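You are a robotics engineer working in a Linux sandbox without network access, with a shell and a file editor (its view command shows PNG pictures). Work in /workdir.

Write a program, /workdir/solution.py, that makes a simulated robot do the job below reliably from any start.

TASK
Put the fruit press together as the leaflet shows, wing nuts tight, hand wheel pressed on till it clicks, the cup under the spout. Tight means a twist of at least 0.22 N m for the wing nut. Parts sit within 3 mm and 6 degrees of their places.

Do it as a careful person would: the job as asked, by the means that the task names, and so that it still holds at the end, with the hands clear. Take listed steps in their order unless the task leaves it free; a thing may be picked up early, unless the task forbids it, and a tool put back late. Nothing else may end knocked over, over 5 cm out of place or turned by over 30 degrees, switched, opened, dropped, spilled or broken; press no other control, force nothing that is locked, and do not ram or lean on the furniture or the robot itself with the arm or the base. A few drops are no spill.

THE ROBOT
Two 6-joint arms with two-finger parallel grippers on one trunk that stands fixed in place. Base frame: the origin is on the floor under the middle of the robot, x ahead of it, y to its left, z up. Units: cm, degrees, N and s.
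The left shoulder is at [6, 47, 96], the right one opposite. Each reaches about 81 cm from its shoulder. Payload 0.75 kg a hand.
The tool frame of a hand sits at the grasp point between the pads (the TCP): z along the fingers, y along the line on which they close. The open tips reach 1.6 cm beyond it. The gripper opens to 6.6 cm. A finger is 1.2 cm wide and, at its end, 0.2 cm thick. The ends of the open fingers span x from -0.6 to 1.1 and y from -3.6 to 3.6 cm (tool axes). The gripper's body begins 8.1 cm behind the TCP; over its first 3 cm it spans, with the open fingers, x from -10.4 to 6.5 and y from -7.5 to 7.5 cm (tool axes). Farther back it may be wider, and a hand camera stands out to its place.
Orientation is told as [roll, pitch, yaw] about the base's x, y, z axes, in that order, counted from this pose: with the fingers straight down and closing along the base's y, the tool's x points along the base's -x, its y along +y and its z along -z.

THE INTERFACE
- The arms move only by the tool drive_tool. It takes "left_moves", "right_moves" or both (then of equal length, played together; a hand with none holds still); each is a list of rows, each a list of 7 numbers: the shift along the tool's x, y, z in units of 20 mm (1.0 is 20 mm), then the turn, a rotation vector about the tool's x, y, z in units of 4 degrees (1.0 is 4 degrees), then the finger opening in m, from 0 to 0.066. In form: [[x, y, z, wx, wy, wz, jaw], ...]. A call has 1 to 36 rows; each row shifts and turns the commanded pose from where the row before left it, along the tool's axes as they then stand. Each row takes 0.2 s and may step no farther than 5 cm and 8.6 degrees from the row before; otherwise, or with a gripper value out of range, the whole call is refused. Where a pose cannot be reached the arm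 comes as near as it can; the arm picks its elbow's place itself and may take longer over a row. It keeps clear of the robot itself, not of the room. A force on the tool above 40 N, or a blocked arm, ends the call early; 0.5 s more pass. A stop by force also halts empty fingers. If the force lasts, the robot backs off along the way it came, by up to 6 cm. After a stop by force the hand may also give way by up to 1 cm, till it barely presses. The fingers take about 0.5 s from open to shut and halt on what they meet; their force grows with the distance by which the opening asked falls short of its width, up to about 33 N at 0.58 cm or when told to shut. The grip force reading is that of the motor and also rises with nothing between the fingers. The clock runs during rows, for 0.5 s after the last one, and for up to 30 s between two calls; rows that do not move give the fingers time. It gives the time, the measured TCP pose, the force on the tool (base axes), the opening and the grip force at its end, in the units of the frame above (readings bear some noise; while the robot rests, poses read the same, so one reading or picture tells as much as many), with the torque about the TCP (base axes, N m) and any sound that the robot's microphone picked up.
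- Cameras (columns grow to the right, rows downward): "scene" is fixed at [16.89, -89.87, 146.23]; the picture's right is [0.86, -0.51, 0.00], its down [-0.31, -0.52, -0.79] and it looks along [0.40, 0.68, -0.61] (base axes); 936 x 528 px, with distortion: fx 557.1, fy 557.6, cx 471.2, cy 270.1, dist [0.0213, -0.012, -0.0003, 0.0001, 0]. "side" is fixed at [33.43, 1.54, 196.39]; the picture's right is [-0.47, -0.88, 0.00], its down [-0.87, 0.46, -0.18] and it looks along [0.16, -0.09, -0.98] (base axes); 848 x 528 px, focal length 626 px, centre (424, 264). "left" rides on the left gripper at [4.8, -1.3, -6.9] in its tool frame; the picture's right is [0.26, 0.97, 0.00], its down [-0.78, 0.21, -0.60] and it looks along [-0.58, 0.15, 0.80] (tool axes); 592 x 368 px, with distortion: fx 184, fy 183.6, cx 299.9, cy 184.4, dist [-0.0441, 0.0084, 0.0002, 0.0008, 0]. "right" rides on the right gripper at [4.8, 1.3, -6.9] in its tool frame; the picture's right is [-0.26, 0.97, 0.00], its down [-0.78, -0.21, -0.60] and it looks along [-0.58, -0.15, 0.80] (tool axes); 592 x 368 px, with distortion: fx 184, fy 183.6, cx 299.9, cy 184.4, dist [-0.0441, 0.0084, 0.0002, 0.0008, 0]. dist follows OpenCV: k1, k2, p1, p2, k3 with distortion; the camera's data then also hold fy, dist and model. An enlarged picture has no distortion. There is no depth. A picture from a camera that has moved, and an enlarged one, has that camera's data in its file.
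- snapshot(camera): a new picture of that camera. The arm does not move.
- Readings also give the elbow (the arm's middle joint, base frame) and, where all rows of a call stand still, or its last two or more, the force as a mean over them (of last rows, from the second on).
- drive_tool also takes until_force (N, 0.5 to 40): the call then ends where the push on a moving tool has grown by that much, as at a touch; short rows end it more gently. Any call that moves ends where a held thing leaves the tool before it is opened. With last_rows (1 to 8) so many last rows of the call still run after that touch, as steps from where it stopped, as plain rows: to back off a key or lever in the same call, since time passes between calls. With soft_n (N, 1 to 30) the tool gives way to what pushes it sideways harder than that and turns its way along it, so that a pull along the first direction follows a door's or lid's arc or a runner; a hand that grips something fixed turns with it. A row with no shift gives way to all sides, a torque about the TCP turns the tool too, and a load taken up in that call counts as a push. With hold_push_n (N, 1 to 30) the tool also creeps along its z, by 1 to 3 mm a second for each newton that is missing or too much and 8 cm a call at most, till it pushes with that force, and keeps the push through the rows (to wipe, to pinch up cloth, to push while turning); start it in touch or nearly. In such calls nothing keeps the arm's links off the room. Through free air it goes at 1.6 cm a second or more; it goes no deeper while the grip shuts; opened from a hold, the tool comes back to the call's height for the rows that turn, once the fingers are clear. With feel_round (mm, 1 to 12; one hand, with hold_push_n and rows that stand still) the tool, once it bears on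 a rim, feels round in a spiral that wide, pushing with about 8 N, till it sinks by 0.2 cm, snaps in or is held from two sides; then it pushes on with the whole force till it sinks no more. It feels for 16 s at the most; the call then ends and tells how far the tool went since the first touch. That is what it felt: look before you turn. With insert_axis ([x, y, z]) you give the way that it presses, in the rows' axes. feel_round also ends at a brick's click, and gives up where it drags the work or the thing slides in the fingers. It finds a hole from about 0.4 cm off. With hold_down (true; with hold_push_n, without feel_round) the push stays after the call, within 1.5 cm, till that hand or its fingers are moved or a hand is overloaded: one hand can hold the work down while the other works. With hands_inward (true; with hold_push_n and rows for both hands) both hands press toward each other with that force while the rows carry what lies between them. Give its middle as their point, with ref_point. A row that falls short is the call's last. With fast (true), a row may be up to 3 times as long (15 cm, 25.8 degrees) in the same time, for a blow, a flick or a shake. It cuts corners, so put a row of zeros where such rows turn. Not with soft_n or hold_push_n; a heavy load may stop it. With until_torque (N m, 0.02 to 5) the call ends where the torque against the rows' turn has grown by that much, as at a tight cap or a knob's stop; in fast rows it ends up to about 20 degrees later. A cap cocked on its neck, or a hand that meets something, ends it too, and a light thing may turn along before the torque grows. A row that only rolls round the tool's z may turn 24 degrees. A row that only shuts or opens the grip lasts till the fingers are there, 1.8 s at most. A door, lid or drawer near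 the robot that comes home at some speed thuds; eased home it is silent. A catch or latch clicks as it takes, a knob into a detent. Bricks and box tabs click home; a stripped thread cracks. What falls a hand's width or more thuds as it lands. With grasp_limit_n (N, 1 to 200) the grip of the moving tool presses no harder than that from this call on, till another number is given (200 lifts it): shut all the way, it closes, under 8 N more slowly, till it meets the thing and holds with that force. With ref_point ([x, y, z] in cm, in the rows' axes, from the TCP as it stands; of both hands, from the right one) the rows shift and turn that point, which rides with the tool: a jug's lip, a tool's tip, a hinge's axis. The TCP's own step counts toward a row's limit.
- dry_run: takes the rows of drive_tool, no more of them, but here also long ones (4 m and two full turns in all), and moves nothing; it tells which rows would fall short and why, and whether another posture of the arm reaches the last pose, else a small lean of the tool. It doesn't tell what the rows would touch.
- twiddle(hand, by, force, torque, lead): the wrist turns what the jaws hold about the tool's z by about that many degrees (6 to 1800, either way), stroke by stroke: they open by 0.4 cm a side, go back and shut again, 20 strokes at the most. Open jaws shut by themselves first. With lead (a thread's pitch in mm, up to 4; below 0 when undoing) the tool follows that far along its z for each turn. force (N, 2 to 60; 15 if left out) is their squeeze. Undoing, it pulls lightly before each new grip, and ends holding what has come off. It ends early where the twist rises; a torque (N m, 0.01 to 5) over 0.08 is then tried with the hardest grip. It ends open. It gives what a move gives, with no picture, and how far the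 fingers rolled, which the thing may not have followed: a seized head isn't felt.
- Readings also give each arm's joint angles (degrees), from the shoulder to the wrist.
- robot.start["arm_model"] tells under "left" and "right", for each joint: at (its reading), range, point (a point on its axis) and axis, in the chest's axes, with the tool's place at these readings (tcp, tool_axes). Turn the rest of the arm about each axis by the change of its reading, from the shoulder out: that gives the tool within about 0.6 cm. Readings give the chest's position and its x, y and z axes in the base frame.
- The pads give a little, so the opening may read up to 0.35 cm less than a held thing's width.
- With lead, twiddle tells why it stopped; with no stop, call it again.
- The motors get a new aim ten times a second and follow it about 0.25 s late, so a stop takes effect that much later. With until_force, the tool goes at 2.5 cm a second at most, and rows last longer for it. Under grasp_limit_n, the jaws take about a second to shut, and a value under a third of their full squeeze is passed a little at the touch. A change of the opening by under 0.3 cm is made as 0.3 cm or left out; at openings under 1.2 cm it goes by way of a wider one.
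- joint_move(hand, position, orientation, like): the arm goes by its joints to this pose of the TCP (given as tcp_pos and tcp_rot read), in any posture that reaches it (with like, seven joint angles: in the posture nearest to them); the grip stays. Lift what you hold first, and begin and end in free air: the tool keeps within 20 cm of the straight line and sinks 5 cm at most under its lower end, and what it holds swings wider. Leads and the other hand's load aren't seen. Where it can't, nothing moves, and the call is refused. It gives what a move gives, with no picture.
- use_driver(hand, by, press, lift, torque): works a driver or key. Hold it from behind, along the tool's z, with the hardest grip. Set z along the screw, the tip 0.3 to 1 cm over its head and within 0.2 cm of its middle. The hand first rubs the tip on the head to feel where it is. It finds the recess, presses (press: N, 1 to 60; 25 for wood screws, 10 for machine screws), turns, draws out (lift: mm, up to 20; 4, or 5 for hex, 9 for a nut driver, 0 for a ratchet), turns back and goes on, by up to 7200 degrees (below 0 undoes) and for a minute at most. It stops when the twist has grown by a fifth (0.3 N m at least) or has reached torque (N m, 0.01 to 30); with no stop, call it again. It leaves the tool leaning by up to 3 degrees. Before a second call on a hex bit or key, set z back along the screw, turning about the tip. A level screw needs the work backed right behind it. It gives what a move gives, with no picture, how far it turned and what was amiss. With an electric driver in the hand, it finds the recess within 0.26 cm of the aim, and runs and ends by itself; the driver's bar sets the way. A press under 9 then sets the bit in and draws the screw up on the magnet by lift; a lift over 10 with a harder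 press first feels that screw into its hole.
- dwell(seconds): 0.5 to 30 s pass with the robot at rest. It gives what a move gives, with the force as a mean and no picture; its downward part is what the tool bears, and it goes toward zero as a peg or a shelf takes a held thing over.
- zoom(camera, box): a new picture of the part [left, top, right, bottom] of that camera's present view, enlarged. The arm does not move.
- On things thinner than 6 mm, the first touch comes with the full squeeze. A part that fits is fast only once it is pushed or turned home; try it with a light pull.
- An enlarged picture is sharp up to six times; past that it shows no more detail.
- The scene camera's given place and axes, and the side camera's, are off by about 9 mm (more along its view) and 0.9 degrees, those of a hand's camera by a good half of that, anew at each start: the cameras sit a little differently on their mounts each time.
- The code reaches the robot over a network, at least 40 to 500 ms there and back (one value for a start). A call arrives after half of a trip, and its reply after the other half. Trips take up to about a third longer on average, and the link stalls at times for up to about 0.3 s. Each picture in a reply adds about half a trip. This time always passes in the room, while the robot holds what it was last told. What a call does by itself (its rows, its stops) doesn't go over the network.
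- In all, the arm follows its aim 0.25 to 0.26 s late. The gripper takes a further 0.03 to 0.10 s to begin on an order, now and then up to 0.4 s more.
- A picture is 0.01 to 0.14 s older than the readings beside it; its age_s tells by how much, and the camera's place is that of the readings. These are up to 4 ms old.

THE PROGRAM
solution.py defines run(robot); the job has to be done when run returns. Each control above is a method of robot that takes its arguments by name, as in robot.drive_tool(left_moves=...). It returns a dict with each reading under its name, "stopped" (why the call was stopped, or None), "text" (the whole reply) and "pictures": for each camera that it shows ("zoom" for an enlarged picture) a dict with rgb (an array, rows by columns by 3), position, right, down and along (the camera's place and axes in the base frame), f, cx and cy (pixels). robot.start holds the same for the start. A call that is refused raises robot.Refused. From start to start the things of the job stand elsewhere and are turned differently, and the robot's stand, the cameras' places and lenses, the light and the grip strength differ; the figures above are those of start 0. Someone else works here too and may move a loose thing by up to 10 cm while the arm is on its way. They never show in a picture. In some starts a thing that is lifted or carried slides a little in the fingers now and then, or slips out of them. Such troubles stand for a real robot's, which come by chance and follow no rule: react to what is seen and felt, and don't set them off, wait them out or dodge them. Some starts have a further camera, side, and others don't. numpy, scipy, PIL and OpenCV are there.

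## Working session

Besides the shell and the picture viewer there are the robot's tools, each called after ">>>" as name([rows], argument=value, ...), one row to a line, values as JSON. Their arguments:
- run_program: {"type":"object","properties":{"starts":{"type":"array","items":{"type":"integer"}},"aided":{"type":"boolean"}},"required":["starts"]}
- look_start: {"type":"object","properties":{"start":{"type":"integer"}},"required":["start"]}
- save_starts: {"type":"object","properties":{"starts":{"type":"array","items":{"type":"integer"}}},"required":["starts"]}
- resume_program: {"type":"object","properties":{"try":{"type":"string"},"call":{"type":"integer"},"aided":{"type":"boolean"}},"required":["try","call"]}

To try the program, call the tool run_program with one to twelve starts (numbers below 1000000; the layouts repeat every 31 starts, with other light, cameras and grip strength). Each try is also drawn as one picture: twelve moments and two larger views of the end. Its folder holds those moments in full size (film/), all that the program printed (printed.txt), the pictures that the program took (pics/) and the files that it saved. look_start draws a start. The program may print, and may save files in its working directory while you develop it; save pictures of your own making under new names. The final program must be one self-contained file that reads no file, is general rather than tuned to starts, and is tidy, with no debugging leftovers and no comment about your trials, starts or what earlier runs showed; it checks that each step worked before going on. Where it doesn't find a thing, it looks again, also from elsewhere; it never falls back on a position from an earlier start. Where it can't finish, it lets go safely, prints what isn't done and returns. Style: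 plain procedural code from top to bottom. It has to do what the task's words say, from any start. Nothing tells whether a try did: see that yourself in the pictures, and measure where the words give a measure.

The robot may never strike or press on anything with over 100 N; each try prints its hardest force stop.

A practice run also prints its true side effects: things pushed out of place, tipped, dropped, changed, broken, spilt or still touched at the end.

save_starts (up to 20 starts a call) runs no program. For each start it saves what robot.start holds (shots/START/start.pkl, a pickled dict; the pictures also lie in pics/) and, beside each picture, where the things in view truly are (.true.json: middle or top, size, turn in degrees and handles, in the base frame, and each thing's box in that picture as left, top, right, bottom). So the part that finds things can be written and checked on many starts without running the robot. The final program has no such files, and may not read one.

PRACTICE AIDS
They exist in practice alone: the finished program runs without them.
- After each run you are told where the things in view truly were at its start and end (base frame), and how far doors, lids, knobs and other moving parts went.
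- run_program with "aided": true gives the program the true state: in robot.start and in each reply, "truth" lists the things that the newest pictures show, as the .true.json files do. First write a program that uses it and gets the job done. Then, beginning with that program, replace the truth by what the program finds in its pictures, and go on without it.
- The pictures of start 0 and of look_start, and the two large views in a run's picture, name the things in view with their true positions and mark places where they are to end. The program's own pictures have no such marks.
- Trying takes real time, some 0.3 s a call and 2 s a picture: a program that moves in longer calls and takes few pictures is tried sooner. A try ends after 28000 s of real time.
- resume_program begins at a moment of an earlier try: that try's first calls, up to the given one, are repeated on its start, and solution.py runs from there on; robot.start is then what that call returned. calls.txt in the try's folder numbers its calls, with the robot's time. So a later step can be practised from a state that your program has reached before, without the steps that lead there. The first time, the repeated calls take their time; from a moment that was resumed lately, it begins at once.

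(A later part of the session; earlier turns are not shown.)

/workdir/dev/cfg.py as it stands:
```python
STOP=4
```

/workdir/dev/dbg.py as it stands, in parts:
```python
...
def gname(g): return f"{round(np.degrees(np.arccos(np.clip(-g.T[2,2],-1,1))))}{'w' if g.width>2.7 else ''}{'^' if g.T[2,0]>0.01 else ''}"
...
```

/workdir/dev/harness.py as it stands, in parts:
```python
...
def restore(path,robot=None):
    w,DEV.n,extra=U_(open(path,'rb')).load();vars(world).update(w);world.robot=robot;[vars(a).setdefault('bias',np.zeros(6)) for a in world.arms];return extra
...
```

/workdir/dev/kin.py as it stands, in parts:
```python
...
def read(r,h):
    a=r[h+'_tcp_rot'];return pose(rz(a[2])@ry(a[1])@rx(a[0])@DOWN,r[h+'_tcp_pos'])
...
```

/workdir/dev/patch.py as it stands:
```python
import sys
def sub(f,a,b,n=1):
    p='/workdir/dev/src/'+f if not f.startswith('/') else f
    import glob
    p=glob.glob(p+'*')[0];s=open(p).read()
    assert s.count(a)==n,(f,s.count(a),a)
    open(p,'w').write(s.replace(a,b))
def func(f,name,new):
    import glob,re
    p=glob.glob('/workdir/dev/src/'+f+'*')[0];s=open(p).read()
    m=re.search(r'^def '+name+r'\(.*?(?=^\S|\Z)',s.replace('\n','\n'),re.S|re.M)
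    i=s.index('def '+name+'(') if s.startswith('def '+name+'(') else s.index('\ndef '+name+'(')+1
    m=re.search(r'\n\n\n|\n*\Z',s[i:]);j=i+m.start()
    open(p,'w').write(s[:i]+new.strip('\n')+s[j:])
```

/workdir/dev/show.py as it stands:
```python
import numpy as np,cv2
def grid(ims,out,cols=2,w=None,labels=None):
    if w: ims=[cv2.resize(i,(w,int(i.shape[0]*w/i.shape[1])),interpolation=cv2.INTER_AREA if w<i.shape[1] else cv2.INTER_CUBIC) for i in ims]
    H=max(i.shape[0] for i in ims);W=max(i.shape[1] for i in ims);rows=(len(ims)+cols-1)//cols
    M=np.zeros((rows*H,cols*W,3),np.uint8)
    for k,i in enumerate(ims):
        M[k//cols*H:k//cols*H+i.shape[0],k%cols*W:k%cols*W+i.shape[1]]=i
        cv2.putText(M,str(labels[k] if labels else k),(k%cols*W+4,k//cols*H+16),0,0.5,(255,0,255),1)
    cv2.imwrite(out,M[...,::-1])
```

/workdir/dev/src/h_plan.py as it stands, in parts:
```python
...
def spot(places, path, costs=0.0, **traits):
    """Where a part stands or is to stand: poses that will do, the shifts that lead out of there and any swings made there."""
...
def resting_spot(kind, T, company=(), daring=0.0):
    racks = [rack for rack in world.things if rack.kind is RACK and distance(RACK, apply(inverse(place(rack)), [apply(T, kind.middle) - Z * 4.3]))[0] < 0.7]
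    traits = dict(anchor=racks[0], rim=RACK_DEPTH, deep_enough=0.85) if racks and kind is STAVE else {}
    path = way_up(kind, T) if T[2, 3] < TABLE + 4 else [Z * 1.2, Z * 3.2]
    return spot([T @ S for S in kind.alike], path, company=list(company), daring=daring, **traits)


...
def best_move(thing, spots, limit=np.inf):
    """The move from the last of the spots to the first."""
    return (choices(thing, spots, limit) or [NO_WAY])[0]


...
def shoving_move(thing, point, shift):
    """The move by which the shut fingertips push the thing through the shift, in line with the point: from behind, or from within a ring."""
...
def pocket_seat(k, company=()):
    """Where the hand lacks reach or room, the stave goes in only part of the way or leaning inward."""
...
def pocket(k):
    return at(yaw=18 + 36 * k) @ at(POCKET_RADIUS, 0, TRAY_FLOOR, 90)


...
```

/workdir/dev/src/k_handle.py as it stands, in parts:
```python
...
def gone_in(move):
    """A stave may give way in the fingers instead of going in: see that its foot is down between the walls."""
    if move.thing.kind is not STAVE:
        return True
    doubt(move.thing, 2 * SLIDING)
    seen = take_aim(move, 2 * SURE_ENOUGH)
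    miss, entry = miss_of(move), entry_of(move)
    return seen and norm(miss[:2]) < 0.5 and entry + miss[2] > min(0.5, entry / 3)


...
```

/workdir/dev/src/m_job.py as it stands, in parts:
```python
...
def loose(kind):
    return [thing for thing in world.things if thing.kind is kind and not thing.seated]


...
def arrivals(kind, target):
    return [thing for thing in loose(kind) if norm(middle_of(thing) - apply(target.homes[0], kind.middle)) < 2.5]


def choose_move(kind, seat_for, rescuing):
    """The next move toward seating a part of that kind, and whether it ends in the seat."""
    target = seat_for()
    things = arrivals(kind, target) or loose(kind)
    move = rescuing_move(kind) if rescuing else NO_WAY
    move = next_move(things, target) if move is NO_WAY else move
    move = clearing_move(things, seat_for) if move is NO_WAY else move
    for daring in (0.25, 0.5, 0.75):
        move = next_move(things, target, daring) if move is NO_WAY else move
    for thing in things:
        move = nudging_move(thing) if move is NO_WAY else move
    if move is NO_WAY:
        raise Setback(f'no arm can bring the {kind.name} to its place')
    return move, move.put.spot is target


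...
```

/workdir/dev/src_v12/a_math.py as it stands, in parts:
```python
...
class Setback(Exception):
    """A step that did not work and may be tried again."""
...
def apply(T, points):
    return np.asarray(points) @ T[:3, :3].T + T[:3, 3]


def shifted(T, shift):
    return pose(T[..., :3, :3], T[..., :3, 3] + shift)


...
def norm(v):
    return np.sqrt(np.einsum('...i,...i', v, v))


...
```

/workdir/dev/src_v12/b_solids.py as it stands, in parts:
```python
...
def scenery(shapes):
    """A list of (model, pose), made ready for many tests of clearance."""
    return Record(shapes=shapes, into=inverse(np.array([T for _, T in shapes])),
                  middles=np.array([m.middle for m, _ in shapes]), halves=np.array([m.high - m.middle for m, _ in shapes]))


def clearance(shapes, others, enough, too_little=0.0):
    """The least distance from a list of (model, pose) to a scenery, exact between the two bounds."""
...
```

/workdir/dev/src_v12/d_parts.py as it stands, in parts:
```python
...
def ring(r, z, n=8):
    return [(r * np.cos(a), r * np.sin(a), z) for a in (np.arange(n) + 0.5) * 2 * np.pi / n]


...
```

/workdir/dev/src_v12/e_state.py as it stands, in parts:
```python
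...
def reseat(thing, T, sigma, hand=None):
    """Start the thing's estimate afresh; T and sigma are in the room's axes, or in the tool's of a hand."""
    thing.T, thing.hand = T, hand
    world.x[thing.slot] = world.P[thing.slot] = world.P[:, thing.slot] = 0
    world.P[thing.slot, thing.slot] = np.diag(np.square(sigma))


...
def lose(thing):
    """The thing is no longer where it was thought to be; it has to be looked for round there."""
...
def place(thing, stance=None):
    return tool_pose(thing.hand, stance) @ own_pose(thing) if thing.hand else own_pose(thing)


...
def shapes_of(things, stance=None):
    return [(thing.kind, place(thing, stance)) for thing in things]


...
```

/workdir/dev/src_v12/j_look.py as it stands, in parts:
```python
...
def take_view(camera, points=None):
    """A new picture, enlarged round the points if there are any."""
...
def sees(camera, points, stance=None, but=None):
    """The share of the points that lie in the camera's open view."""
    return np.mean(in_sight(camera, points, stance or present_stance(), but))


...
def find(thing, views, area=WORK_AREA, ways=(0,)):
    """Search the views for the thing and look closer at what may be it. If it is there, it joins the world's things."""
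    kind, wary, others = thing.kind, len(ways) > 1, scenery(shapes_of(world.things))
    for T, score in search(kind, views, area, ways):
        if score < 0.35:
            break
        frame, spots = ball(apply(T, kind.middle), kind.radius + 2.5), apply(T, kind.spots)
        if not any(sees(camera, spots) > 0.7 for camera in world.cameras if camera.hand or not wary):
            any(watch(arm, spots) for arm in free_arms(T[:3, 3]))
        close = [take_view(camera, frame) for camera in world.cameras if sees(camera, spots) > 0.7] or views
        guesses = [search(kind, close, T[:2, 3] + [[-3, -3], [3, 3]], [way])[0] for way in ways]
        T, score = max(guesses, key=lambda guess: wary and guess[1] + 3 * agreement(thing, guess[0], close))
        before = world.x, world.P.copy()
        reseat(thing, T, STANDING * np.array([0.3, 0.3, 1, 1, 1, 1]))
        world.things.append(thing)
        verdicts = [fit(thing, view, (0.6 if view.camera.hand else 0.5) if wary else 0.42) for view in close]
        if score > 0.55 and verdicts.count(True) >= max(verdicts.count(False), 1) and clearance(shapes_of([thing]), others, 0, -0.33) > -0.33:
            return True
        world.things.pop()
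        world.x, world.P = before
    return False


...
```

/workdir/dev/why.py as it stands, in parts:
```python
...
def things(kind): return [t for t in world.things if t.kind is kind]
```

```bash
cd /workdir/dev; cat src/i_motion.py src/f_vision.py
```

```text
# ---------------------------------------------------------------- moving the arms
# The joints are soft: a command has to lead its joint by the sag and, the way it moves, by the friction.

def call(control, **arguments):
    try:
        reply = getattr(world.robot, control)(**arguments)
    except world.robot.Refused:
        raise Setback('the robot refused a move')
    if 'out of reach' in reply['text']:
        reply['stopped'] = 'out of reach'
    for arm in world.arms:
        q = read_joints(arm, reply)
        loosen(arm, np.abs(q - arm.q))
        arm.q, arm.opening = q, reply[arm.name + '_finger_gap']
    return reply


def bracing(arm, q, force, lever=np.zeros(3)):
    """How far the commands have to lead the joints for the tool to give that force at that lever from the TCP."""
    return np.degrees(np.degrees(force @ about(jacobian(arm, q), lever)[:3]) / 100 / STIFFNESS)


def sag_and_friction(arm, q):
    T = forward(arm, q)
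    r = norm((T[:3, 3] - 14 * T[:3, 2] - arm.shoulder)[:2])
    load = bracing(arm, q, Z * arm.held.kind.weight) if arm.held else 0
    return np.array([0, -0.024 * r, -0.7, 0, -0.15, 0]) + load, np.array([0.25, 0.0145 * r, 0.45, 0.3, 0.35, 0.3])


def follow_up(arm, aim, reply):
    """Note the new command. After a stop the robot has set its own, which is known only roughly."""
    if np.abs(aim - arm.q).max() > 90:
        aim = backward(arm, forward(arm, aim), arm.q)
    arm.aim, arm.astray = (arm.q + 0.75 * sag_and_friction(arm, arm.q)[0], True) if reply['stopped'] else (aim, arm.astray)
    thing = arm.held
    if thing and (arm.opening < 0.08 < arm.width - 0.3 or 'left the tool' in reply['text'] and arm.opening < 0.08):
        lose(thing)
        raise Setback(f'the {thing.kind.name} slipped out of the fingers')
    if thing and abs(arm.opening - arm.width) > 0.45:
        arm.width = arm.opening
        raise Setback(f'the {thing.kind.name} has turned in the fingers')


def swing_to(arm, aim):
    """Go by the joints; this also makes the command known exactly."""
    T = forward(arm, aim)
    angles = Rotation.from_matrix(T[:3, :3] @ FINGERS_DOWN).as_euler('xyz', degrees=True)
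    reply = call('joint_move', hand=arm.name, position=T[:3, 3].tolist(), orientation=angles.tolist(),
                 like=np.insert(aim * arm.mirror, 2, 0).tolist())
    arm.astray = False
    follow_up(arm, aim, reply)


def stepped(arm, a, b):
    """Commands that lead from a to b, at most a row apart."""
    step = gap(forward(arm, a), forward(arm, b))
    if norm(step[:3]) < 4.8 and norm(step[3:]) < 8.3 and np.abs(b - a).max() < 30:
        return [b]
    return stepped(arm, a, (a + b) / 2) + stepped(arm, (a + b) / 2, b)


def drive(arm, aims, may_stop=False, **options):
    """Send the command through these postures, a row for each, or more rows where the way is long."""
    path = [arm.aim]
    for aim in np.clip(aims, *END_STOPS):
        path += stepped(arm, path[-1], aim)
    for some in np.array_split(path[1:], 1 + (len(path) - 2) // 36):
        poses = forward(arm, np.vstack([arm.aim, some]))
        rows = [[*step[:3, 3] / 2, *rotvec(step[:3, :3]) / 4, arm.jaw / 100] for step in inverse(poses[:-1]) @ poses[1:]]
        reply = call('drive_tool', **{arm.name + '_moves': np.array(rows).tolist()}, **options)
        follow_up(arm, some[-1], reply)
        if reply['stopped'] and not may_stop:
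            raise Bump('the arm met something on its way')
        if reply['stopped']:
            break
    return reply


def aims_for(arm, postures):
    """The commands that bring the joints through these true postures."""
    last = true_joints(arm)
    unseen, aims = last - arm.q - arm.bias, []
    lead = arm.aim - arm.q - arm.bias - sag_and_friction(arm, arm.q)[0]
    for q in postures:
        sag, friction = sag_and_friction(arm, q)
        lead = np.clip(lead + 4 * (q - last), -friction, friction)
        aims.append(q - unseen + sag + lead)
        last = q
    return np.array(aims)


def run_up(arm, goal, way):
    """Draw back along way and come to the goal afresh, so that every joint's friction acts the same each time."""
    q = joints_for(arm, goal, true_joints(arm))
    back = joints_for(arm, shifted(goal, way), q) - q
    back = np.where(back < 0, -1, 1) * np.maximum(np.abs(back), 0.2)
    sag, friction = sag_and_friction(arm, q)
    aim, lead = q - true_joints(arm) + arm.q + sag + arm.bias, -np.sign(back) * friction
    drive(arm, [aim + back * share - lead for share in (0.7, 1, 1)] + [aim + back * share + lead for share in np.linspace(1, 0, 6)])


def correction(arm, miss, point):
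    """The turn of the joints that makes up for a miss of that point of the hand."""
    J = about(jacobian(arm, arm.q), point - tool_pose(arm)[:3, 3]) * np.array([[5], [5], [5], [1], [1], [1]])
    return np.linalg.solve(J.T @ J + 0.05 * np.eye(6), J.T @ (miss * [5, 5, 5, 1, 1, 1]))


def learn(arm, miss, point):
    bias = arm.bias + correction(arm, miss, point)
    arm.bias = bias * 3.5 / max(np.abs(bias).max(), 3.5)


def rest(arm):
    return drive(arm, [arm.q + sag_and_friction(arm, arm.q)[0] + arm.bias] * 2)


def postures_to(arm, goals, pace):
    """Postures along straight lines through the tool poses, at most pace apart."""
    q, T, postures = true_joints(arm), tool_pose(arm), []
    for goal in goals:
        step = gap(T, goal)
        n = 1 + int(max(norm(step[:3]) / pace, norm(step[3:]) / 4))
        for k in range(n):
            q = joints_for(arm, nudged(T, step * (k + 1) / n), q)
            postures.append(q)
        T = goal
    if np.abs(np.diff([true_joints(arm)] + postures, axis=0)).max() > 100:
        raise Setback('the wrist would have to turn over')
    return postures


def glide(arm, *goals, pace=0.5):
    drive(arm, aims_for(arm, postures_to(arm, goals, pace)))


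def set_jaws(arm, opening, **options):
    arm.jaw = opening
    drive(arm, [arm.q + sag_and_friction(arm, arm.q)[0] + arm.bias] * 3, **options)


def shut(arm, force=200):
    """Close the jaws while the arm keeps its command, and any push that goes with it."""
    arm.jaw = 0
    return drive(arm, [arm.aim] * 5, True, grasp_limit_n=force)


def easing(n):
    """Shares of a way for n rows that begin and end slowly."""
    shares = np.cumsum(np.minimum(np.minimum(np.arange(n), np.arange(n)[::-1]) * 0.4 + 0.3, 1))
    return shares / shares[-1]


def sweep(arm, stops):
    """Go through the postures by the joints, easing into and out of each. One row leaps over the straight wrist.
    Tells whether the arm got there."""
    postures = [true_joints(arm)]
    for stop in stops:
        path = joint_path(postures[-1], stop, 60)
        steps = np.array([gap(A, B) for A, B in zip(forward(arm, path[:-1]), forward(arm, path[1:]))])
        length = np.r_[0, np.cumsum(np.max([norm(steps[:, :3]) / 4.2, norm(steps[:, 3:]) / 7.2, np.abs(np.diff(path, axis=0)).max(1) / 12], 0))]
        postures.extend(np.array([np.interp(easing(int(length[-1]) + 3) * length[-1], length, angles) for angles in path.T]).T)
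    arm.bias, aims = np.zeros(6), [arm.aim]
    for aim in aims_for(arm, postures[1:]):
        leap = np.copysign(LEAP, aim[4])
        bends = [-leap, leap] * int(aims[-1][4] * leap < 0) + [max(aim[4], leap, key=abs)]
        aims += [np.r_[aim[:4], bend, aim[5]] for bend in bends]
    stopped = drive(arm, aims[1:], True)['stopped']
    if stopped and stopped != 'out of reach':
        raise Bump('the arm met something on its way')
    return not stopped and np.abs(true_joints(arm) - stops[-1]).max() < 20


def travel(arm, goal):
    """Take the arm out into the open, and on to the open air next to the goal."""
    for _ in range(4):
        others = hindrances(arm)
        start = open_air(arm, true_joints(arm), others)
        stops = route(arm, start, open_air(arm, goal, others), others)
        if np.abs(start - true_joints(arm)).max() > 0.01:
            glide(arm, tool_at(arm, start), pace=0.8)
        if arm.astray:
            with suppress(Setback):
                swing_to(arm, np.clip(arm.q + sag_and_friction(arm, arm.q)[0], LOWEST, HIGHEST))
        if not stops or sweep(arm, stops):
            return
    raise Setback('the arm took another posture')


def other_arm(arm):
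    return world.arms[arm is world.arms[0]]


def parked(arm):
    return np.abs(arm.q - PARK).max() < 5


def park(arm):
    if not parked(arm):
        travel(arm, PARK + world.x[arm.error])


# ---------------------------------------------------------------- fitting models to pictures

TABLE_COLOUR = [5.0, 0.28, 0.33]
STAVE_CORE = np.array([(x, 0, z) for x in (-0.8, 0, 0.8) for z in np.linspace(0.6, STAVE_LENGTH - 0.6, 14)])


def present_stance():
    return {arm.name: (arm.q, arm.opening) for arm in world.arms}


def make_view(camera, picture):
    """The picture as brightness and two colour contrasts, with the robot's stance when it was taken."""
    mix = np.array([[1 / 3, 1 / 3, 1 / 3], [1.5, -1.5, 0], [0, 1, -1]], np.float32)
    image = cv2.GaussianBlur(cv2.transform(np.log(picture['rgb'].astype(np.float32) + 16), mix), (0, 0), 0.8)
    return Record(camera=camera, lens=lens_of(picture), image=image, stance=present_stance(), maps={})


def project(lens, points):
    """Pixels of points in the camera's frame."""
    xy = points[..., :2] / np.maximum(points[..., 2:], 0.3)
    if lens.dist is not None:
        k1, k2, p1, p2, _ = lens.dist
        x, y = xy[..., 0], xy[..., 1]
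        r2 = np.minimum(x * x + y * y, 9)
        g = 1 + k1 * r2 + k2 * r2 * r2
        xy = np.stack([x * g + 2 * p1 * x * y + p2 * (r2 + 2 * x * x), y * g + p1 * (r2 + 2 * y * y) + 2 * p2 * x * y], -1)
    return xy * lens.f + lens.centre


def in_picture(lens, points):
    uv = project(lens, points)
    return np.all((uv > 3) & (uv < lens.size - 4), -1) & (points[..., 2] > 1)


def sample(image, uv):
    uv = uv.astype(np.float32)
    return cv2.remap(image, uv[..., 0], uv[..., 1], cv2.INTER_LINEAR)


def screens(camera, stance, but=None):
    """All that may stand in the camera's line of sight."""
    shapes = shapes_of([thing for thing in world.things if thing is not but], stance)
    for arm in world.arms:
        own = arm_shapes(arm, true_joints(arm, stance), stance[arm.name][1])
        shapes += own[but is arm.fingers:1 if camera.hand is arm else None]
    return shapes


def in_sight(camera, points, stance, but=None, lens=None):
    C = place(camera, stance)
    return in_picture(lens or camera.lens, apply(inverse(C), points)) & ~hidden_by(screens(camera, stance, but), C[:3, 3], points)


def rounded(points, along, eye):
    """A stave's edges are rounded: where one forms the outline, that lies a little farther out."""
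    across = unit(np.cross(along, eye - points))
    share = np.sum(unit(np.sign(points - STAVE.middle) * (np.abs(along) < 0.5)) * across, 1, keepdims=True)
    return points + across * STAVE_ROUNDING * (np.sign(share) - share) * (np.abs(share) > 0.707)


def visible_marks(thing, camera, lens, stance, most=350):
    """Points and directions, in the room, of the thing's marks that the camera sees."""
    kind = thing.kind or fingers(round(stance[thing.hand.name][1], 2))
    T, C = place(thing, stance), place(camera, stance)
    eye = apply(inverse(T), C[:3, 3])
    points = rounded(kind.marks[:, :3], kind.marks[:, 3:6], eye) if kind is STAVE else seen_from(kind.marks, eye)
    k = np.nonzero(in_picture(lens, apply(inverse(C) @ T, points)))[0][:3 * most]
    k = k[~blocks(kind, eye, points[k])]
    k = k[~hidden_by(screens(camera, stance, thing), C[:3, 3], apply(T, points[k]))][:most]
    return apply(T, points[k]), kind.marks[k, 3:6] @ T[:3, :3].T


def grain(view, level):
    """Edge strength times twice the edge's direction, smoothed to that level of a pyramid."""
    if ('grain', level) not in view.maps:
        if level:
            field = cv2.pyrDown(grain(view, level - 1)) * 1.6
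        else:
            gx, gy = cv2.Sobel(view.image, cv2.CV_32F, 1, 0) / 4, cv2.Sobel(view.image, cv2.CV_32F, 0, 1) / 4
            xx, xy, yy = (gx * gx).sum(2), (gx * gy).sum(2), (gy * gy).sum(2)
            field = np.dstack([yy - xx, -2 * xy]) / (xx + yy + 0.02)[..., None]
        view.maps['grain', level] = field
    return view.maps['grain', level]


def grain_match(view, level, uv, along):
    field = sample(grain(view, level), uv / 2 ** level)
    x, y = along[..., 0], along[..., 1]
    return field[..., 0] * (x * x - y * y) + field[..., 1] * 2 * x * y


def lock_on(view, uv, along, G, S, spread):
    """The likeliest nudge within the covariance S that lays the marks on edges; G takes nudges to pixels."""
    values, vectors = np.linalg.eigh(S)
    root = vectors * np.sqrt(np.maximum(values, 0))
    pixels = (G[:120] @ root).reshape(-1, 6)
    kept, width = np.zeros((1, 6)), 1.3
    while width * spread > 0.8:
        tries = kept[world.random.integers(len(kept), size=1200)] + width * world.random.normal(size=(1200, 6))
        tries[:len(kept)] = kept
        level = int(np.clip(np.log2(width * spread / 2.5), 0, 4))
        moved = uv[:120] + (tries @ pixels.T).reshape(len(tries), -1, 2)
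        score = grain_match(view, level, moved, along[:120]).mean(1) - 0.004 * np.sum(tries ** 2, 1)
        kept, width = tries[np.argsort(-score)[:20]], width * 0.5
    return root @ kept[0]


def nearest_edges(view, uv, along, reach):
    """How far across each mark the best edge within reach lies, and how clear that edge is."""
    step = max(1.0, reach / 8)
    s = np.arange(-np.ceil(reach / step) - 2, np.ceil(reach / step) + 3) * step
    across = uv[:, None] + s[:, None] * np.c_[-along[:, 1], along[:, 0]][:, None]
    profile = sum(sample(view.image, across + k * along[:, None]) for k in (-1.5, 0, 1.5)) / 3
    slope = norm(profile[:, 2:] - profile[:, :-2])
    inner = slope[:, 1:-1]
    peaks = (inner >= slope[:, :-2]) & (inner > slope[:, 2:]) & (inner > 0.05)
    merit = np.where(peaks, np.sqrt(inner) * np.exp(-(s[2:-2] / reach) ** 2), 0)
    i, j = np.arange(len(uv)), merit.argmax(1)
    a, b, c = slope[i, j], slope[i, j + 1], slope[i, j + 2]
    return s[j + 2] + step * 0.5 * (a - c) / np.minimum(a - 2 * b + c, -1e-6), peaks[i, j] * np.minimum(b / 0.2, 1)


def table_colour(camera):
    return np.median(camera.tables or [TABLE_COLOUR], 0)


def oaken(stave, view, points):
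    """How fully the view shows those of the stave's points that it sees in a colour warmer than the table's, or in deep shade."""
    uv = project(view.lens, apply(inverse(place(view.camera, view.stance)), points))
    seen = in_sight(view.camera, points, view.stance, stave, view.lens)
    light, red, yellow = (sample(view.image, uv[None])[0, seen] - table_colour(view.camera)).T
    return np.clip(1.25 - 2 * np.sum((red + yellow < 0.08) & (light > -1.55)) / (len(light) + 4), 0, 1)


def measure(thing, view):
    """Fit the thing's model to the view. The result is the nudge of the thing against the camera."""
    points, directions = visible_marks(thing, view.camera, view.lens, view.stance)
    if len(points) < 15:
        return None
    centre, into = points.mean(0), inverse(place(view.camera, view.stance))
    J = sway(thing, centre, view.stance) - sway(view.camera, centre, view.stance)
    S = J @ world.P @ J.T + 1e-8 * np.eye(6)
    scale = view.lens.f[0] / np.median(apply(into, points)[:, 2])
    noise = np.hypot(0.45, 0.015 * scale)

    def linearise(nudge):
        R = rot(nudge[3:])
        levers = (points - centre) @ R.T
        local = apply(into, centre + nudge[:3] + levers)
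        uv = project(view.lens, local)
        G = np.stack([project(view.lens, local + 0.01 * axis) - uv for axis in into[:3, :3].T], -1) / 0.01
        along = unit(np.einsum('nij,nj->ni', G, directions @ R.T))
        return uv, along, np.concatenate([G, np.radians(np.cross(levers[:, None], G))], -1)

    uv, along, G = linearise(np.zeros(6))
    spread = np.sqrt(np.einsum('nij,jk,nik->', G, S, G) / len(G) / 2)
    nudge = lock_on(view, uv, along, G, S, spread)
    for reach in np.array([8, 6, 5, 4, 4]) * noise:
        uv, along, G = linearise(nudge)
        offset, clear = nearest_edges(view, uv, along, reach)
        A = G[:, 1] * along[:, :1] - G[:, 0] * along[:, 1:]
        weight = clear / (1 + (3 * offset / reach) ** 2) ** 2
        weight *= min(0.3, 25 / max(weight.sum(), 1)) / noise ** 2
        H = A.T @ (A * weight[:, None])
        gain = np.linalg.inv(np.eye(6) + H @ S)
        pull = gain @ (A.T @ (weight * (offset + A @ nudge)))
        nudge = S @ pull
    agrees = (clear > 0) & (np.abs(offset) < 2 * noise)
    quality = np.mean(agrees * np.clip(2 * grain_match(view, 0, uv[None], along)[0] + 0.5, 0, 1))
    if thing.kind is STAVE:
        quality *= oaken(thing, view, centre + nudge[:3] + (apply(place(thing, view.stance), STAVE_CORE) - centre) @ rot(nudge[3:]).T)
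    return Record(J=J, pull=pull, firmness=gain @ H, nudge=nudge, surprise=np.sqrt(nudge @ pull), count=len(points), scale=min(scale, 60), quality=quality)


def believe(fit):
    PJ = world.P @ fit.J.T
    world.x = world.x + PJ @ fit.pull
    world.P = world.P - PJ @ fit.firmness @ PJ.T
    world.P = (world.P + world.P.T) / 2
```

```bash
cd /workdir/dev; cat full.py harness.py t_17.py lg.py; ls /workdir/runs | tail -30; ls /workdir/runs/060_start1019 | head -30
```

```text
# dev runner: the whole job with logs and checkpoints
import harness
from harness import *
from show import grid
def wrap_(name,before=None,after=None):
    f=G[name]
    def w(*a,**k):
        if before: before(*a,**k)
        r=f(*a,**k)
        if after: after(r,*a,**k)
        return r
    G[name]=w
def shots(p,r=3,cams=None,th=()):
    ims=[]
    for c in cams or world.cameras:
        if sees(c,ball(p,1.5))>0.1:
            v=take_view(c,ball(p,r));ims.append(draw(v,th) if th else v.rgb)
    if ims: grid(ims,f'shot_{DEV.n}.jpg',cols=2,w=700)
def truth_of(thing):
    c=apply(place(thing),thing.kind.middle)
    L=[t for t in DEV.truth or [] if thing.kind.name in t['name'] and 'centre' in t]
    if not L: return ''
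    t=min(L,key=lambda t:norm(np.array(t['centre'])-c));return f"truth{np.array(t['centre'])} est{c}"
def say(*a): log('SAY',*a);print(*a)
G['print']=say
wrap_('choose_move',after=lambda r,*a:(lambda m,last:log(f'MOVE {m.thing.kind.name} {m.arm.name} {gname(m.grip)} cost {m.cost:.1f}',place(m.thing)[:2,3],'direct' if last else f'relay {m.put.spot.places[0][:2,3]}','askew',np.round([m.put.spot.costs[m.put.index],lean(m.put.spot.places[m.put.index])],1),'gc',round(m.grip.cost,1),'open',m.take.opening,m.put.opening))(*r))
wrap_('hold',before=lambda arm,thing,grip:log('  held',arm.opening,gap(inverse(grip),inverse(tool_pose(arm))@place(thing))))
wrap_('peck',after=lambda r,m,*a:log('  peck',r,miss_of(m)))
wrap_('lower',after=lambda r,m:log('  lower',r,miss_of(m),DEV.reply[m.arm.name+'_ft_force']))
wrap_('inspect',after=lambda r,t,*p:log('  inspect',t.kind.name,(inverse(place(world.base))@place(t))[:3,3],f'lean {lean(place(t)):.1f}',err_of(t)))
def err_of(thing):
    B=place(world.base);N=at(*(np.round(B[:2,3]/5)*5),74);c=apply(N@inverse(B)@place(thing),thing.kind.middle)
    L=[t for t in DEV.truth or [] if thing.kind.name in t['name'] and 'centre' in t]
    if not L: return ''
    t=min(L,key=lambda t:norm(np.array(t['centre'])-c));return f"err{c-t['centre']} tilt {t.get('tilt')}/{abs(wrap(lean(place(thing)),180)):.0f}"
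wrap_('look_at_seat',after=lambda r,m,c:log('  seat look',r,*[v.camera.name for v in DEV.rec],'doubt',widest_doubt(m),err_of(m.thing)))
import io
DEV.rec=[]
_tv=G['take_view']
def tv_(camera,points=None):
    v=_tv(camera,points);DEV.rec.append(v);return v
G['take_view']=tv_
def slim(v): return Record(camera=v.camera.name,lens=v.lens,stance=v.stance,png=cv2.imencode('.png',v.rgb,[16,1])[1])
def recorded(name):
    f=G[name]
    def w(*a,**k):
        b=io.BytesIO();P_(b).dump(({k:v for k,v in vars(world).items()},[x for x in a if not(isinstance(x,list) and x and hasattr(x[0],'image'))]));n=DEV.n;DEV.rec=[]
        given=[v for x in a if isinstance(x,list) and x and hasattr(x[0],'image') for v in x]
        r=f(*a,**k)
        if DEV.rec and cfg.get('REC',True) and (name=='look' or DEV.step>1):
            os.makedirs('rec',exist_ok=True)
            st=[fr.name for fr in traceback.extract_stack() if fr.name not in('w','<lambda>')][-5:]
            with open(f'rec/{n}_{name}.pkl','wb') as o: P_(o).dump(dict(state=b.getvalue(),views=[slim(v) for v in DEV.rec],given=[slim(v) for v in given],truth=DEV.truth,stack=st,result=r,after=(world.x,np.diag(world.P).copy())))
        return r
    G[name]=w
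recorded('look');recorded('find')
class Slim(P_):
    pass
wrap_('reconsider',after=lambda r,t,v:t.kind is NUT and log('  nut pose',place(t)[:3,3],f'lean {lean(place(t)):.0f} roll {np.degrees(np.arcsin(place(t)[2,0])):.0f} yaw {heading(place(t)[:3,0]):.0f}'))
wrap_('start_thread',after=lambda r,*a:log('  thread',r))
wrap_('press_home',after=lambda r,*a:log('  click',r))
wrap_('lose',before=lambda t:log('  LOSE',t.kind.name,place(t)[:3,3]))
wrap_('locate',after=lambda r,t:log('  LOCATE',t.kind.name,r,place(t)[:3,3]))
wrap_('shove',before=lambda m:log('  SHOVE MOVE',m.arm.name,m.take.spot.path[-1]))
wrap_('rake',before=lambda *a:log('  RAKE MOVE'))
wrap_('peer_round',after=lambda r,t,*a:log('  PEER LOCATE',t.kind.name,r,place(t)[:3,3]))
wrap_('put_aside',before=lambda a:log('  PUT ASIDE'))
wrap_('swing',after=lambda r,arm,side,az,h,jaw,**k:DEV.swings.append(f'{az:.0f}:{r:.2f}' + (f'/{arm.opening:.2f}' if not jaw else 'o')))
DEV.swings=[]
def once(name):
    """finished top-level calls are remembered so that a resumed run skips them"""
    f=G[name]
    def w(*a,**k):
        if DEV.inside: return f(*a,**k)
        DEV.step+=1
        if DEV.step<=len(DEV.done): return DEV.done[DEV.step-1]
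        if DEV.step>DEV.stop: raise Stop
        DEV.inside=True
        try: r=f(*a,**k)
        finally:
            DEV.inside=False
            if DEV.swings: log('  swings',' '.join(DEV.swings));DEV.swings.clear()
        DEV.done.append(r)
        if name=='survey': inventory();log('lost',[t.kind.name for t in world.lost])
        checkpoint(f'{DEV.step} {name}',DEV.done)
        return r
    G[name]=w
class Stop(Exception): pass
DEV.step=0;DEV.done=[];DEV.inside=False;DEV.stop=999
for n in ('survey','pocket_order','install','tighten'): once(n)
cfg={};exec(open('/workdir/dev/cfg.py').read(),globals(),cfg)
def main(robot):
    if robot.start['t']>1:
        DEV.reply=robot.start
        G['set_up']=lambda r:None
        DEV.done=restore(cfg['CK'],robot)
    DEV.stop=cfg.get('STOP',999);DEV.fits=cfg.get('FITS',False)
    G['STEPS']=[(n,G[f.__name__] if f.__name__!='w' else f,*d) for n,f,*d in G['STEPS'] if not any(x in n for x in cfg.get('SKIP',()))]
    with suppress(Stop):
        if 'hook' in cfg: cfg['hook']()
        harness.run(robot)
def run(robot): guarded(main,robot)
wrap_('gone_in',after=lambda r,m:m.thing.kind is STAVE and log('  GONE' if r else '  NOT GONE MOVE',miss_of(m),f'entry {entry_of(m):.2f} lean {lean(place(m.thing)):.1f}',err_of(m.thing)))
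_cm=G['choose_move']
def cm_(kind,*a):
    try: return _cm(kind,*a)
    except Setback:
        with open(f'stuck_{DEV.n}.pkl','wb') as f: P_(f).dump((vars(world),DEV.n,kind.name))
        raise
G['choose_move']=cm_
# development harness: logging, overlays, checkpoints
from load import load
load(globals())
import pickle,time,os,sys,glob,traceback,builtins
np.set_printoptions(precision=2,suppress=True,linewidth=200)
G=globals();DEV=Record(n=0,pic=0,t0=time.time(),log=None,views=[],save=True,truth={},reply=None)
def log(*a):
    if DEV.log is None: DEV.log=open('log.txt','a')
    builtins.print(f'[{DEV.n}]',*[np.round(x,2) if isinstance(x,(float,np.floating,np.ndarray)) else x for x in a],file=DEV.log,flush=True)
NAMED={k:v for k,v in G.items() if isinstance(v,Record) and hasattr(v,'planes')}
NAMED['NO_WAY']=NO_WAY
class P_(pickle.Pickler):
    def persistent_id(s,o):
        if isinstance(o,Record):
            for k,v in NAMED.items():
                if o is v: return k
        if isinstance(o,Proxy): return 'robot'
        if isinstance(o,Record) and hasattr(o,'take'): return 'move'
class U_(pickle.Unpickler):
    def persistent_load(s,k): return NAMED.get(k)
    def find_class(s,m,n): return Record if n in('Record','SimpleNamespace') else super().find_class(m,n)
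def checkpoint(label,extra=None):
    with open(f'ck_{DEV.n}.pkl','wb') as f: P_(f).dump((vars(world),DEV.n,extra))
    log('== CHECKPOINT',label,f'real {time.time()-DEV.t0:.0f} cpu {time.process_time():.0f} mem {__import__("resource").getrusage(0).ru_maxrss//1000}')
def restore(path,robot=None):
    w,DEV.n,extra=U_(open(path,'rb')).load();vars(world).update(w);world.robot=robot;[vars(a).setdefault('bias',np.zeros(6)) for a in world.arms];return extra
class Proxy:
    def __init__(s,r): s._r=r;s.start=r.start;s.Refused=r.Refused
    def __getattr__(s,k):
        def f(**a):
            try: r=getattr(s._r,k)(**a)
            except s._r.Refused as e: log('REFUSED',k,str(e)[:200]);raise
            DEV.n+=1;DEV.reply=r
            if 'truth' in r and k in('zoom','snapshot'): DEV.truth=r['truth']
            if k not in('zoom','snapshot'):
                h=a.get('hand') or ('left' if 'left_moves' in a else 'right')
                builtins.print(DEV.n,round(r['t'],1),'<'.join(f.name for f in traceback.extract_stack()[-3:-10:-1] if f.name not in('w','<lambda>','drive','follow','<listcomp>'))[:50],h[0],r[h+'_tcp_pos'],r[h+'_tcp_rot'],'F',r[h+'_ft_force'],r[h+'_ft_torque'],r[h+'_finger_gap'],r['stopped'] or '',file=open('readings.txt','a'))
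            head='\n'.join(l for l in r['text'].split('\n') if not l.startswith(('t:','left_','right_','chest','left joints allow','right joints allow','stops so far')))
            if k not in('zoom','snapshot') and (r['stopped'] or head.strip()): log('TEXT',k,r['stopped'],head[:400].replace('\n',' | '))
            return r
        return f
DEV.verbose=False
_mv=make_view
def make_view(camera,picture):
    flush();v=_mv(camera,picture);v.rgb=picture['rgb'];v.n=DEV.n;v.things=[];DEV.views.append(v);return v
def draw(v,things,scale=1):
    im=v.rgb.copy() if scale==1 else cv2.resize(v.rgb,None,fx=scale,fy=scale,interpolation=cv2.INTER_CUBIC)
    for t in things:
        P,D=visible_marks(t,v.camera,v.lens,v.stance,600)
        uv=project(v.lens,apply(inverse(place(v.camera,v.stance)),P))
        for u in (uv+0.5)*scale-0.5: cv2.circle(im,(int(u[0]*16),int(u[1]*16)),10,(255,0,255),-1,cv2.LINE_AA,4)
    return im
def flush():
    DEV.views.clear()
_measure=measure
def measure(thing,view):
    f=_measure(thing,view)
    if f and DEV.fits: log('  fit',view.camera.name,f'f{view.lens.f[0]:.0f}',thing.kind.name if thing.kind else 'fingers',f.count,f'q{f.quality:.2f} s{f.surprise:.1f}',f.nudge)
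    return f
DEV.fits=False
_fit=fit
def fit(thing,view,*a):
    r=_fit(thing,view,*a)
    if DEV.save and hasattr(view,'rgb') and DEV.fits:
        view.things.append(thing);os.makedirs('ov',exist_ok=True)
        cv2.imwrite(f'ov/{view.n}.jpg',draw(view,view.things)[...,::-1],[1,88])
    return r
def gname(g): return f"{round(np.degrees(np.arccos(np.clip(-g.T[2,2],-1,1))))}{'w' if g.width>2.7 else ''}{'^' if g.T[2,0]>0.01 else ''}"
def inventory():
    for t in world.things: log(' ',t.kind.name,place(t)[:3,3],round(heading(place(t)[:,0])),'seated'*t.seated)
def guarded(f,robot):
    try: f(Proxy(robot))
    except Exception: log(traceback.format_exc());print(traceback.format_exc()[-600:])
    log(f'END real {time.time()-DEV.t0:.0f} cpu {time.process_time():.0f}')
_fb=find_base
def find_base(views):
    with open('views.pkl','wb') as f: P_(f).dump((vars(world),DEV.n,views))
    return _fb(views)
_search=search
def search(kind,views,area=WORK_AREA,ways=(0,)):
    t0=time.process_time();R=_search(kind,views,area,ways)
    if kind is not BASE: log(' search',kind.name,len(views),'|'.join(f'{T[0,3]:.1f},{T[1,3]:.1f},{T[2,3]:.1f} {heading(T[:,0]):.0f} s{q:.2f}' for T,q in R[:2]),f'{time.process_time()-t0:.1f}s')
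    return R
_fit2=fit
def fit(thing,view,*a):
    r=_fit2(thing,view,*a)
    if r is False and DEV.bad and hasattr(view,'rgb') and thing.kind:
        os.makedirs('bad',exist_ok=True);f=DEV.last;n=f'bad/{view.n}_{view.camera.name}_{thing.kind.name}'
        log('  misfit',view.camera.name,thing.kind.name,f.count,f'q{f.quality:.2f} s{f.surprise:.1f}',f.nudge)
        x,P=world.x,world.P;believe(f);cv2.imwrite(n+'.jpg',draw(view,[thing])[...,::-1],[1,85]);world.x,world.P=x,P
    return r
DEV.bad=True
_measure2=measure
def measure(thing,view):
    DEV.last=_measure2(thing,view);return DEV.last
from why import *
DEV.log=open('/dev/null','w')
restore(sorted(glob.glob('/workdir/runs/060_start1017/ck_*.pkl'),key=os.path.getmtime)[-1])
def seat_all(upto):
    for kind,*w in [(STAVE,k) for k in range(10) if k!=9]+[(HOOP,),(SLEEVE,1),(SLEEVE,-1),(YOKE,)][:upto]:
        t=loose(kind)[0];reseat(t,kind.seat(*w).homes[0],STANDING);t.seated=True
seat_all(4)
n1,n2=things(NUT)
for n in (n1,n2): print(place(n))
reseat(n1,post_top(1)@at(z=-0.92),STANDING);n1.seated=True
import time
for roll in (0,20,-20):
  T0=place(n2)
  for dyaw in (-10,0,10):
    T=T0.copy();T[:3,:3]=turns(2,dyaw)@T[:3,:3];reseat(n2,T@at(yaw=roll),STANDING)
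    t0=time.time()
    try:
        m,last=choose_move(NUT,lambda:nut_seat(-1),True);print(roll,dyaw,m.arm.name,gname(m.grip),round(m.cost,1),last,m.put.spot.places[0][:2,3],round(time.time()-t0))
    except Setback as e: print(roll,dyaw,e,round(time.time()-t0))
  reseat(n2,T0,STANDING)
for m in choices(n2,[nut_seat(-1)],count=8): print(m.arm.name,gname(m.grip),round(m.cost,1))
# usage: lg.py run from to [maxchars]  : condensed log between call numbers
import sys,glob,re
d=sorted(glob.glob('/workdir/runs/*'+sys.argv[1]))[-1];a,b=(int(sys.argv[2]),int(sys.argv[3])) if len(sys.argv)>3 else (0,99999)
brief=len(sys.argv)<=3;out=[];last=None
for l in open(d+'/log.txt').read().split('\n'):
    m=re.match(r'\[(\d+)\]',l)
    if not m: 
        if l.strip(): out.append(l[:200])
        continue
    if not a<=int(m[1])<=b or ' search ' in l and 'S' not in sys.argv: continue
    if brief and not re.search('SAY|MOVE|LOSE|LOCATE|TEXT|REFUSED|END|Trace|ASIDE',l): continue
    l=re.sub(r'\(the readings are.*|; the commanded pose.*| open [\d. ]+$|trying again: ','',l);l=re.sub(r'\[ +','[',re.sub(' +',' ',l))
    if l==last: continue
    last=l;out.append(l[:190])
print(d,*out,sep='\n')
057_start295
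057_start297
057_start300
057_start302
057_start303
057_start305
057_start309
058_start1000
058_start1001
058_start1002
058_start1003
058_start1004
058_start1005
058_start1006
058_start1007
058_start1008
058_start1009
059_start1010
059_start1011
059_start1012
059_start1013
059_start1014
059_start1015
059_start1016
059_start1017
059_start1018
059_start1019
060_start1011
060_start1017
060_start1019
bad
calls.txt
ck_114.pkl
ck_157.pkl
ck_48.pkl
film
film.png
log.txt
pics
printed.txt
readings.txt
rec
solution.py
views.pkl
```

```bash
cd /workdir/dev; cp -r src src_v13; cat > p33.py <<'EOF'
from patch import *
sub('j_', '''        close = [take_view(camera, frame) for camera in world.cameras if sees(camera, spots) > 0.7] or views
''', '''        shares = [sees(camera, spots) for camera in world.cameras]
        close = [take_view(camera, frame) for camera, share in zip(world.cameras, shares) if share > min(0.7, max(shares) - 0.1) > 0.25]
        if not close:
            continue
''')
sub('m_', '''    if move is NO_WAY:
        raise Setback(f'no arm can bring''', '''    if move is NO_WAY:
        if not arrivals(kind, target):
            lose(things[0])
        raise Setback(f'no arm can bring''')
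sub('k_', "entry + miss[2] > min(0.5, entry / 3)", "entry + miss[2] > min(0.6, 0.68 * entry)")
EOF
python p33.py; cat why.py | head -40; cat > t_19.py <<'EOF'
from why import *
import time
DEV.log=open('/dev/null','w')
restore(sorted(glob.glob('/workdir/runs/060_start1019/ck_*.pkl'),key=os.path.getmtime)[-1])
inv=lambda:[print(t.kind.name,place(t)[:3,3].round(1)) for t in world.things if t.kind is not STAVE]
inv();print([a.shoulder for a in world.arms])
for k in range(10):
    if not any(t.seated and t.kind is STAVE and norm(place(t)[:2,3]-(place(world.base)@pocket(k))[:2,3])<1.5 for t in world.things):
        t=loose(STAVE)[0];reseat(t,pocket_seat(k).homes[0],STANDING);t.seated=True
h=things(HOOP)[0]
for p in [(81.3,-37.8),(83,-37.8),(85,-40),(82,-25),(80,-10)]:
    reseat(h,at(*p,TABLE),STANDING)
    if h not in world.things: world.things.append(h)
    for it in range(4):
        t0=time.time()
        try:
            m,last=choose_move(HOOP,hoop_seat,True);print(p,place(h)[:2,3],m.arm.name,gname(m.grip),m.grip.width,round(m.cost,1),last,m.take.spot.path[-1],(place(h)@m.grip.T)[:3,3],round(time.time()-t0))
        except Setback as e: print(p,e,round(time.time()-t0));break
        if m.grip.width: break
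        reseat(h,shifted(place(h),m.take.spot.path[-1]*0.85),STANDING)
EOF
python t_19.py
```

```text
from harness import *
NAMES=['fing','palm','mount','lens','fore']
def why(thing,where,arm,label=''):
    out=[]
    for g in thing.kind.grips:
        tools,Q,c=reaches(where,arm,g)
        if not np.isfinite(c.min()): continue
        s=stance_at(thing,where,arm,g)
        if s: out.append(f'{gname(g)}={s.cost:.1f}');continue
        k=c.argmin();oth=[t for t in world.things if t is not thing];sh=arm_shapes(arm,Q[k],g.opening)[:5]
        O=list(zip([t.kind.name for t in oth]+['table','wall','trunk','self'],shapes_of(oth)+room()+[(thing.kind,where.places[k])]))
        d,n=min((clearance([a],scenery([o]),2)-(0.5 if i else 0),NAMES[i]+'/'+on) for i,a in enumerate(sh) for on,o in O)
        out.append(f'{gname(g)}:{n}{d:.1f}')
    print(label,arm.name,' '.join(out))
def things(kind): return [t for t in world.things if t.kind is kind]
base [55.5 -9.8 74. ]
leaflet [76.4  2.5 74. ]
rack [51.4 22.7 74. ]
rack [ 52.  -39.8  74. ]
yoke [64.7  7.5 74. ]
wheel [ 39.8 -56.5  74. ]
hoop [ 75.1 -38.8  74. ]
strainer [55.6 -9.8 79.7]
cup [ 32.8 -13.1  74. ]
nut [34.5 16.  74.8]
nut [ 66.6 -22.5  74.9]
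sleeve [40.5  1.3 74. ]
sleeve [ 55.8 -58.1  74. ]
[array([  6.  , -47.  ,  96.01]), array([ 6.  , 47.  , 96.01])]
(81.3, -37.8) no arm can bring the hoop to its place 39
(83, -37.8) no arm can bring the hoop to its place 37
(85, -40) no arm can bring the hoop to its place 38
(82, -25) no arm can bring the hoop to its place 17
(80, -10) no arm can bring the hoop to its place 18
```

```bash
cd /workdir/dev; cat src/c_kinematics.py; cat > t_19b.py <<'EOF'
exec(open('t_19.py').read().split('for p in')[0])
reseat(h,at(81.3,-37.8,TABLE),STANDING)
T=place(h);thing=h
others = scenery(shapes_of([t for t in world.things if t is not thing]))
point = apply(T, thing.kind.middle) * [1, 1, 0] + Z * (TABLE + 0.5)
for shift in np.array(ring(4.5, 0, 16)):
    rooms = [clearance([(thing.kind, shifted(T, shift * share))], others, 6) for share in (0.3, 0.6, 1)]
    print(shift,np.round(rooms,1),best_move(thing, [resting_spot(thing.kind, shifted(T, shift))]).cost, shoving_move(thing,point,shift).cost)
why(h,resting_spot(HOOP,T),world.arms[0])
EOF
python t_19b.py | tail -18
```

```text
# ---------------------------------------------------------------- arm kinematics

UPPER_ARM, FOREARM, HAND, BEND, STRETCHED = 30.585, 29.98, 19.96, 11.25, 60.2
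LOWEST = np.array([-172.0, -100, 28.0, -170, -100, -170])
HIGHEST = np.array([172.0, 68.8, 170, 170, 121, 170])
LEEWAY = np.array([1.0, 1, 3, 3, 3, 3])
END_STOPS = np.array([-173.0, -101, 20, -173, -103, -173]), np.array([173.0, 69.8, 173, 173, 124, 173])
LEAP = 4.0
STIFFNESS = np.array([43, 265, 227, 10.4, 37, 10.4])
FINGERS_DOWN = np.diag([-1.0, 1, -1])


def links(arm, q):
    """Poses of the upper arm (at the shoulder), the forearm (at the elbow) and the tool."""
    swing = turns(2, q[..., 0])
    upper = swing @ turns(1, q[..., 1] + BEND)
    elbow = arm.shoulder + upper[..., 2] * UPPER_ARM
    fore = swing @ turns(1, q[..., 1] + q[..., 2]) @ turns(2, q[..., 3])
    tool = fore @ turns(1, q[..., 4]) @ turns(2, q[..., 5])
    tcp = elbow + fore[..., 2] * FOREARM + tool[..., 2] * HAND
    return pose(upper, arm.shoulder), pose(fore, elbow), pose(tool, tcp)


def forward(arm, q):
    return links(arm, q)[2]


def backward(arm, T, near):
    """The joint angles for tool poses T, with the wrist bent the way that lies nearest to the angles near."""
    w = T[..., :3, 3] - T[..., :3, 2] * HAND - arm.shoulder
    d = np.clip(norm(w), 1.0, STRETCHED)
    swing = np.degrees(np.arctan2(w[..., 1], w[..., 0]))
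    drop = np.degrees(np.arccos(unit(w)[..., 2]))
    a = np.degrees(np.arccos(np.clip((UPPER_ARM ** 2 + d * d - FOREARM ** 2) / (2 * UPPER_ARM * d), -1, 1)))
    b = np.degrees(np.arccos(np.clip((FOREARM ** 2 + d * d - UPPER_ARM ** 2) / (2 * FOREARM * d), -1, 1)))
    W = np.swapaxes(turns(2, swing) @ turns(1, drop + b), -1, -2) @ T[..., :3, :3]
    both = [np.stack([swing, drop - a - BEND, a + b + BEND,
                      np.degrees(np.arctan2(s * W[..., 1, 2], s * W[..., 0, 2])),
                      s * np.degrees(np.arccos(np.clip(W[..., 2, 2], -1, 1))),
                      np.degrees(np.arctan2(s * W[..., 2, 1], -s * W[..., 2, 0]))], -1) for s in (1, -1)]
    return np.where((norm(both[0] - near) <= norm(both[1] - near))[..., None], *both)


def excess(arm, q):
    """By how many leeways true postures lie beyond the joints' working range."""
    q = q - world.x[arm.error]
    return np.maximum(np.max(np.maximum(LOWEST - q, q - HIGHEST) / LEEWAY, -1), 0)


def jacobian(arm, q):
    """How the tool is nudged by one degree of each joint."""
    upper, fore, tool = links(arm, q)
    wrist = tool[:3, 3] - tool[:3, 2] * HAND
    axes = np.array([Z, upper[:3, 1], upper[:3, 1], fore[:3, 2], fore[:3, 1], tool[:3, 2]])
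    pivots = np.array([arm.shoulder, arm.shoulder, fore[:3, 3], wrist, wrist, wrist])
    return np.hstack([np.radians(np.cross(axes, tool[:3, 3] - pivots)), axes]).T


def read_joints(arm, reply):
    """The motors' angles; the tool's reading has more digits and sharpens them."""
    q = np.array(reply[arm.name + '_joint angles'])[[0, 1, 3, 4, 5, 6]] * arm.mirror
    roll, pitch, yaw = reply[arm.name + '_tcp_rot']
    T = pose(turns(2, yaw) @ turns(1, pitch) @ turns(0, roll) @ FINGERS_DOWN, reply[arm.name + '_tcp_pos'])
    weight = np.array([6, 6, 6, 1, 1, 1])
    J = jacobian(arm, q) * weight[:, None]
    return q + np.linalg.solve(J.T @ J + np.eye(6), J.T @ (weight * gap(forward(arm, q), T)))
[array([  6.  , -47.  ,  96.01]), array([ 6.  , 47.  , 96.01])]
[4.41 0.88 0.  ] [6 6 6] inf inf
[3.74 2.5  0.  ] [6 6 6] inf inf
[2.5  3.74 0.  ] [6 6 6] inf inf
[0.88 4.41 0.  ] [6 6 6] inf inf
[-0.88  4.41  0.  ] [6 6 6] inf inf
[-2.5   3.74  0.  ] [6 6 6] inf inf
[-3.74  2.5   0.  ] [6 6 6] 3.776059852604562 inf
[-4.41  0.88  0.  ] [6 6 6] 3.4286201596464316 inf
[-4.41 -0.88  0.  ] [6 6 6] 3.132935636371155 inf
[-3.74 -2.5   0.  ] [6 6 6] 3.823757076370589 inf
[-2.5  -3.74  0.  ] [6 6 6] 4.355261917170478 inf
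[-0.88 -4.41  0.  ] [6 6 6] inf inf
[ 0.88 -4.41  0.  ] [6 6 6] inf inf
[ 2.5  -3.74  0.  ] [6 6 6] inf inf
[ 3.74 -2.5   0.  ] [6 6 6] inf inf
[ 4.41 -0.88  0.  ] [6 6 6] inf inf
 right 
```

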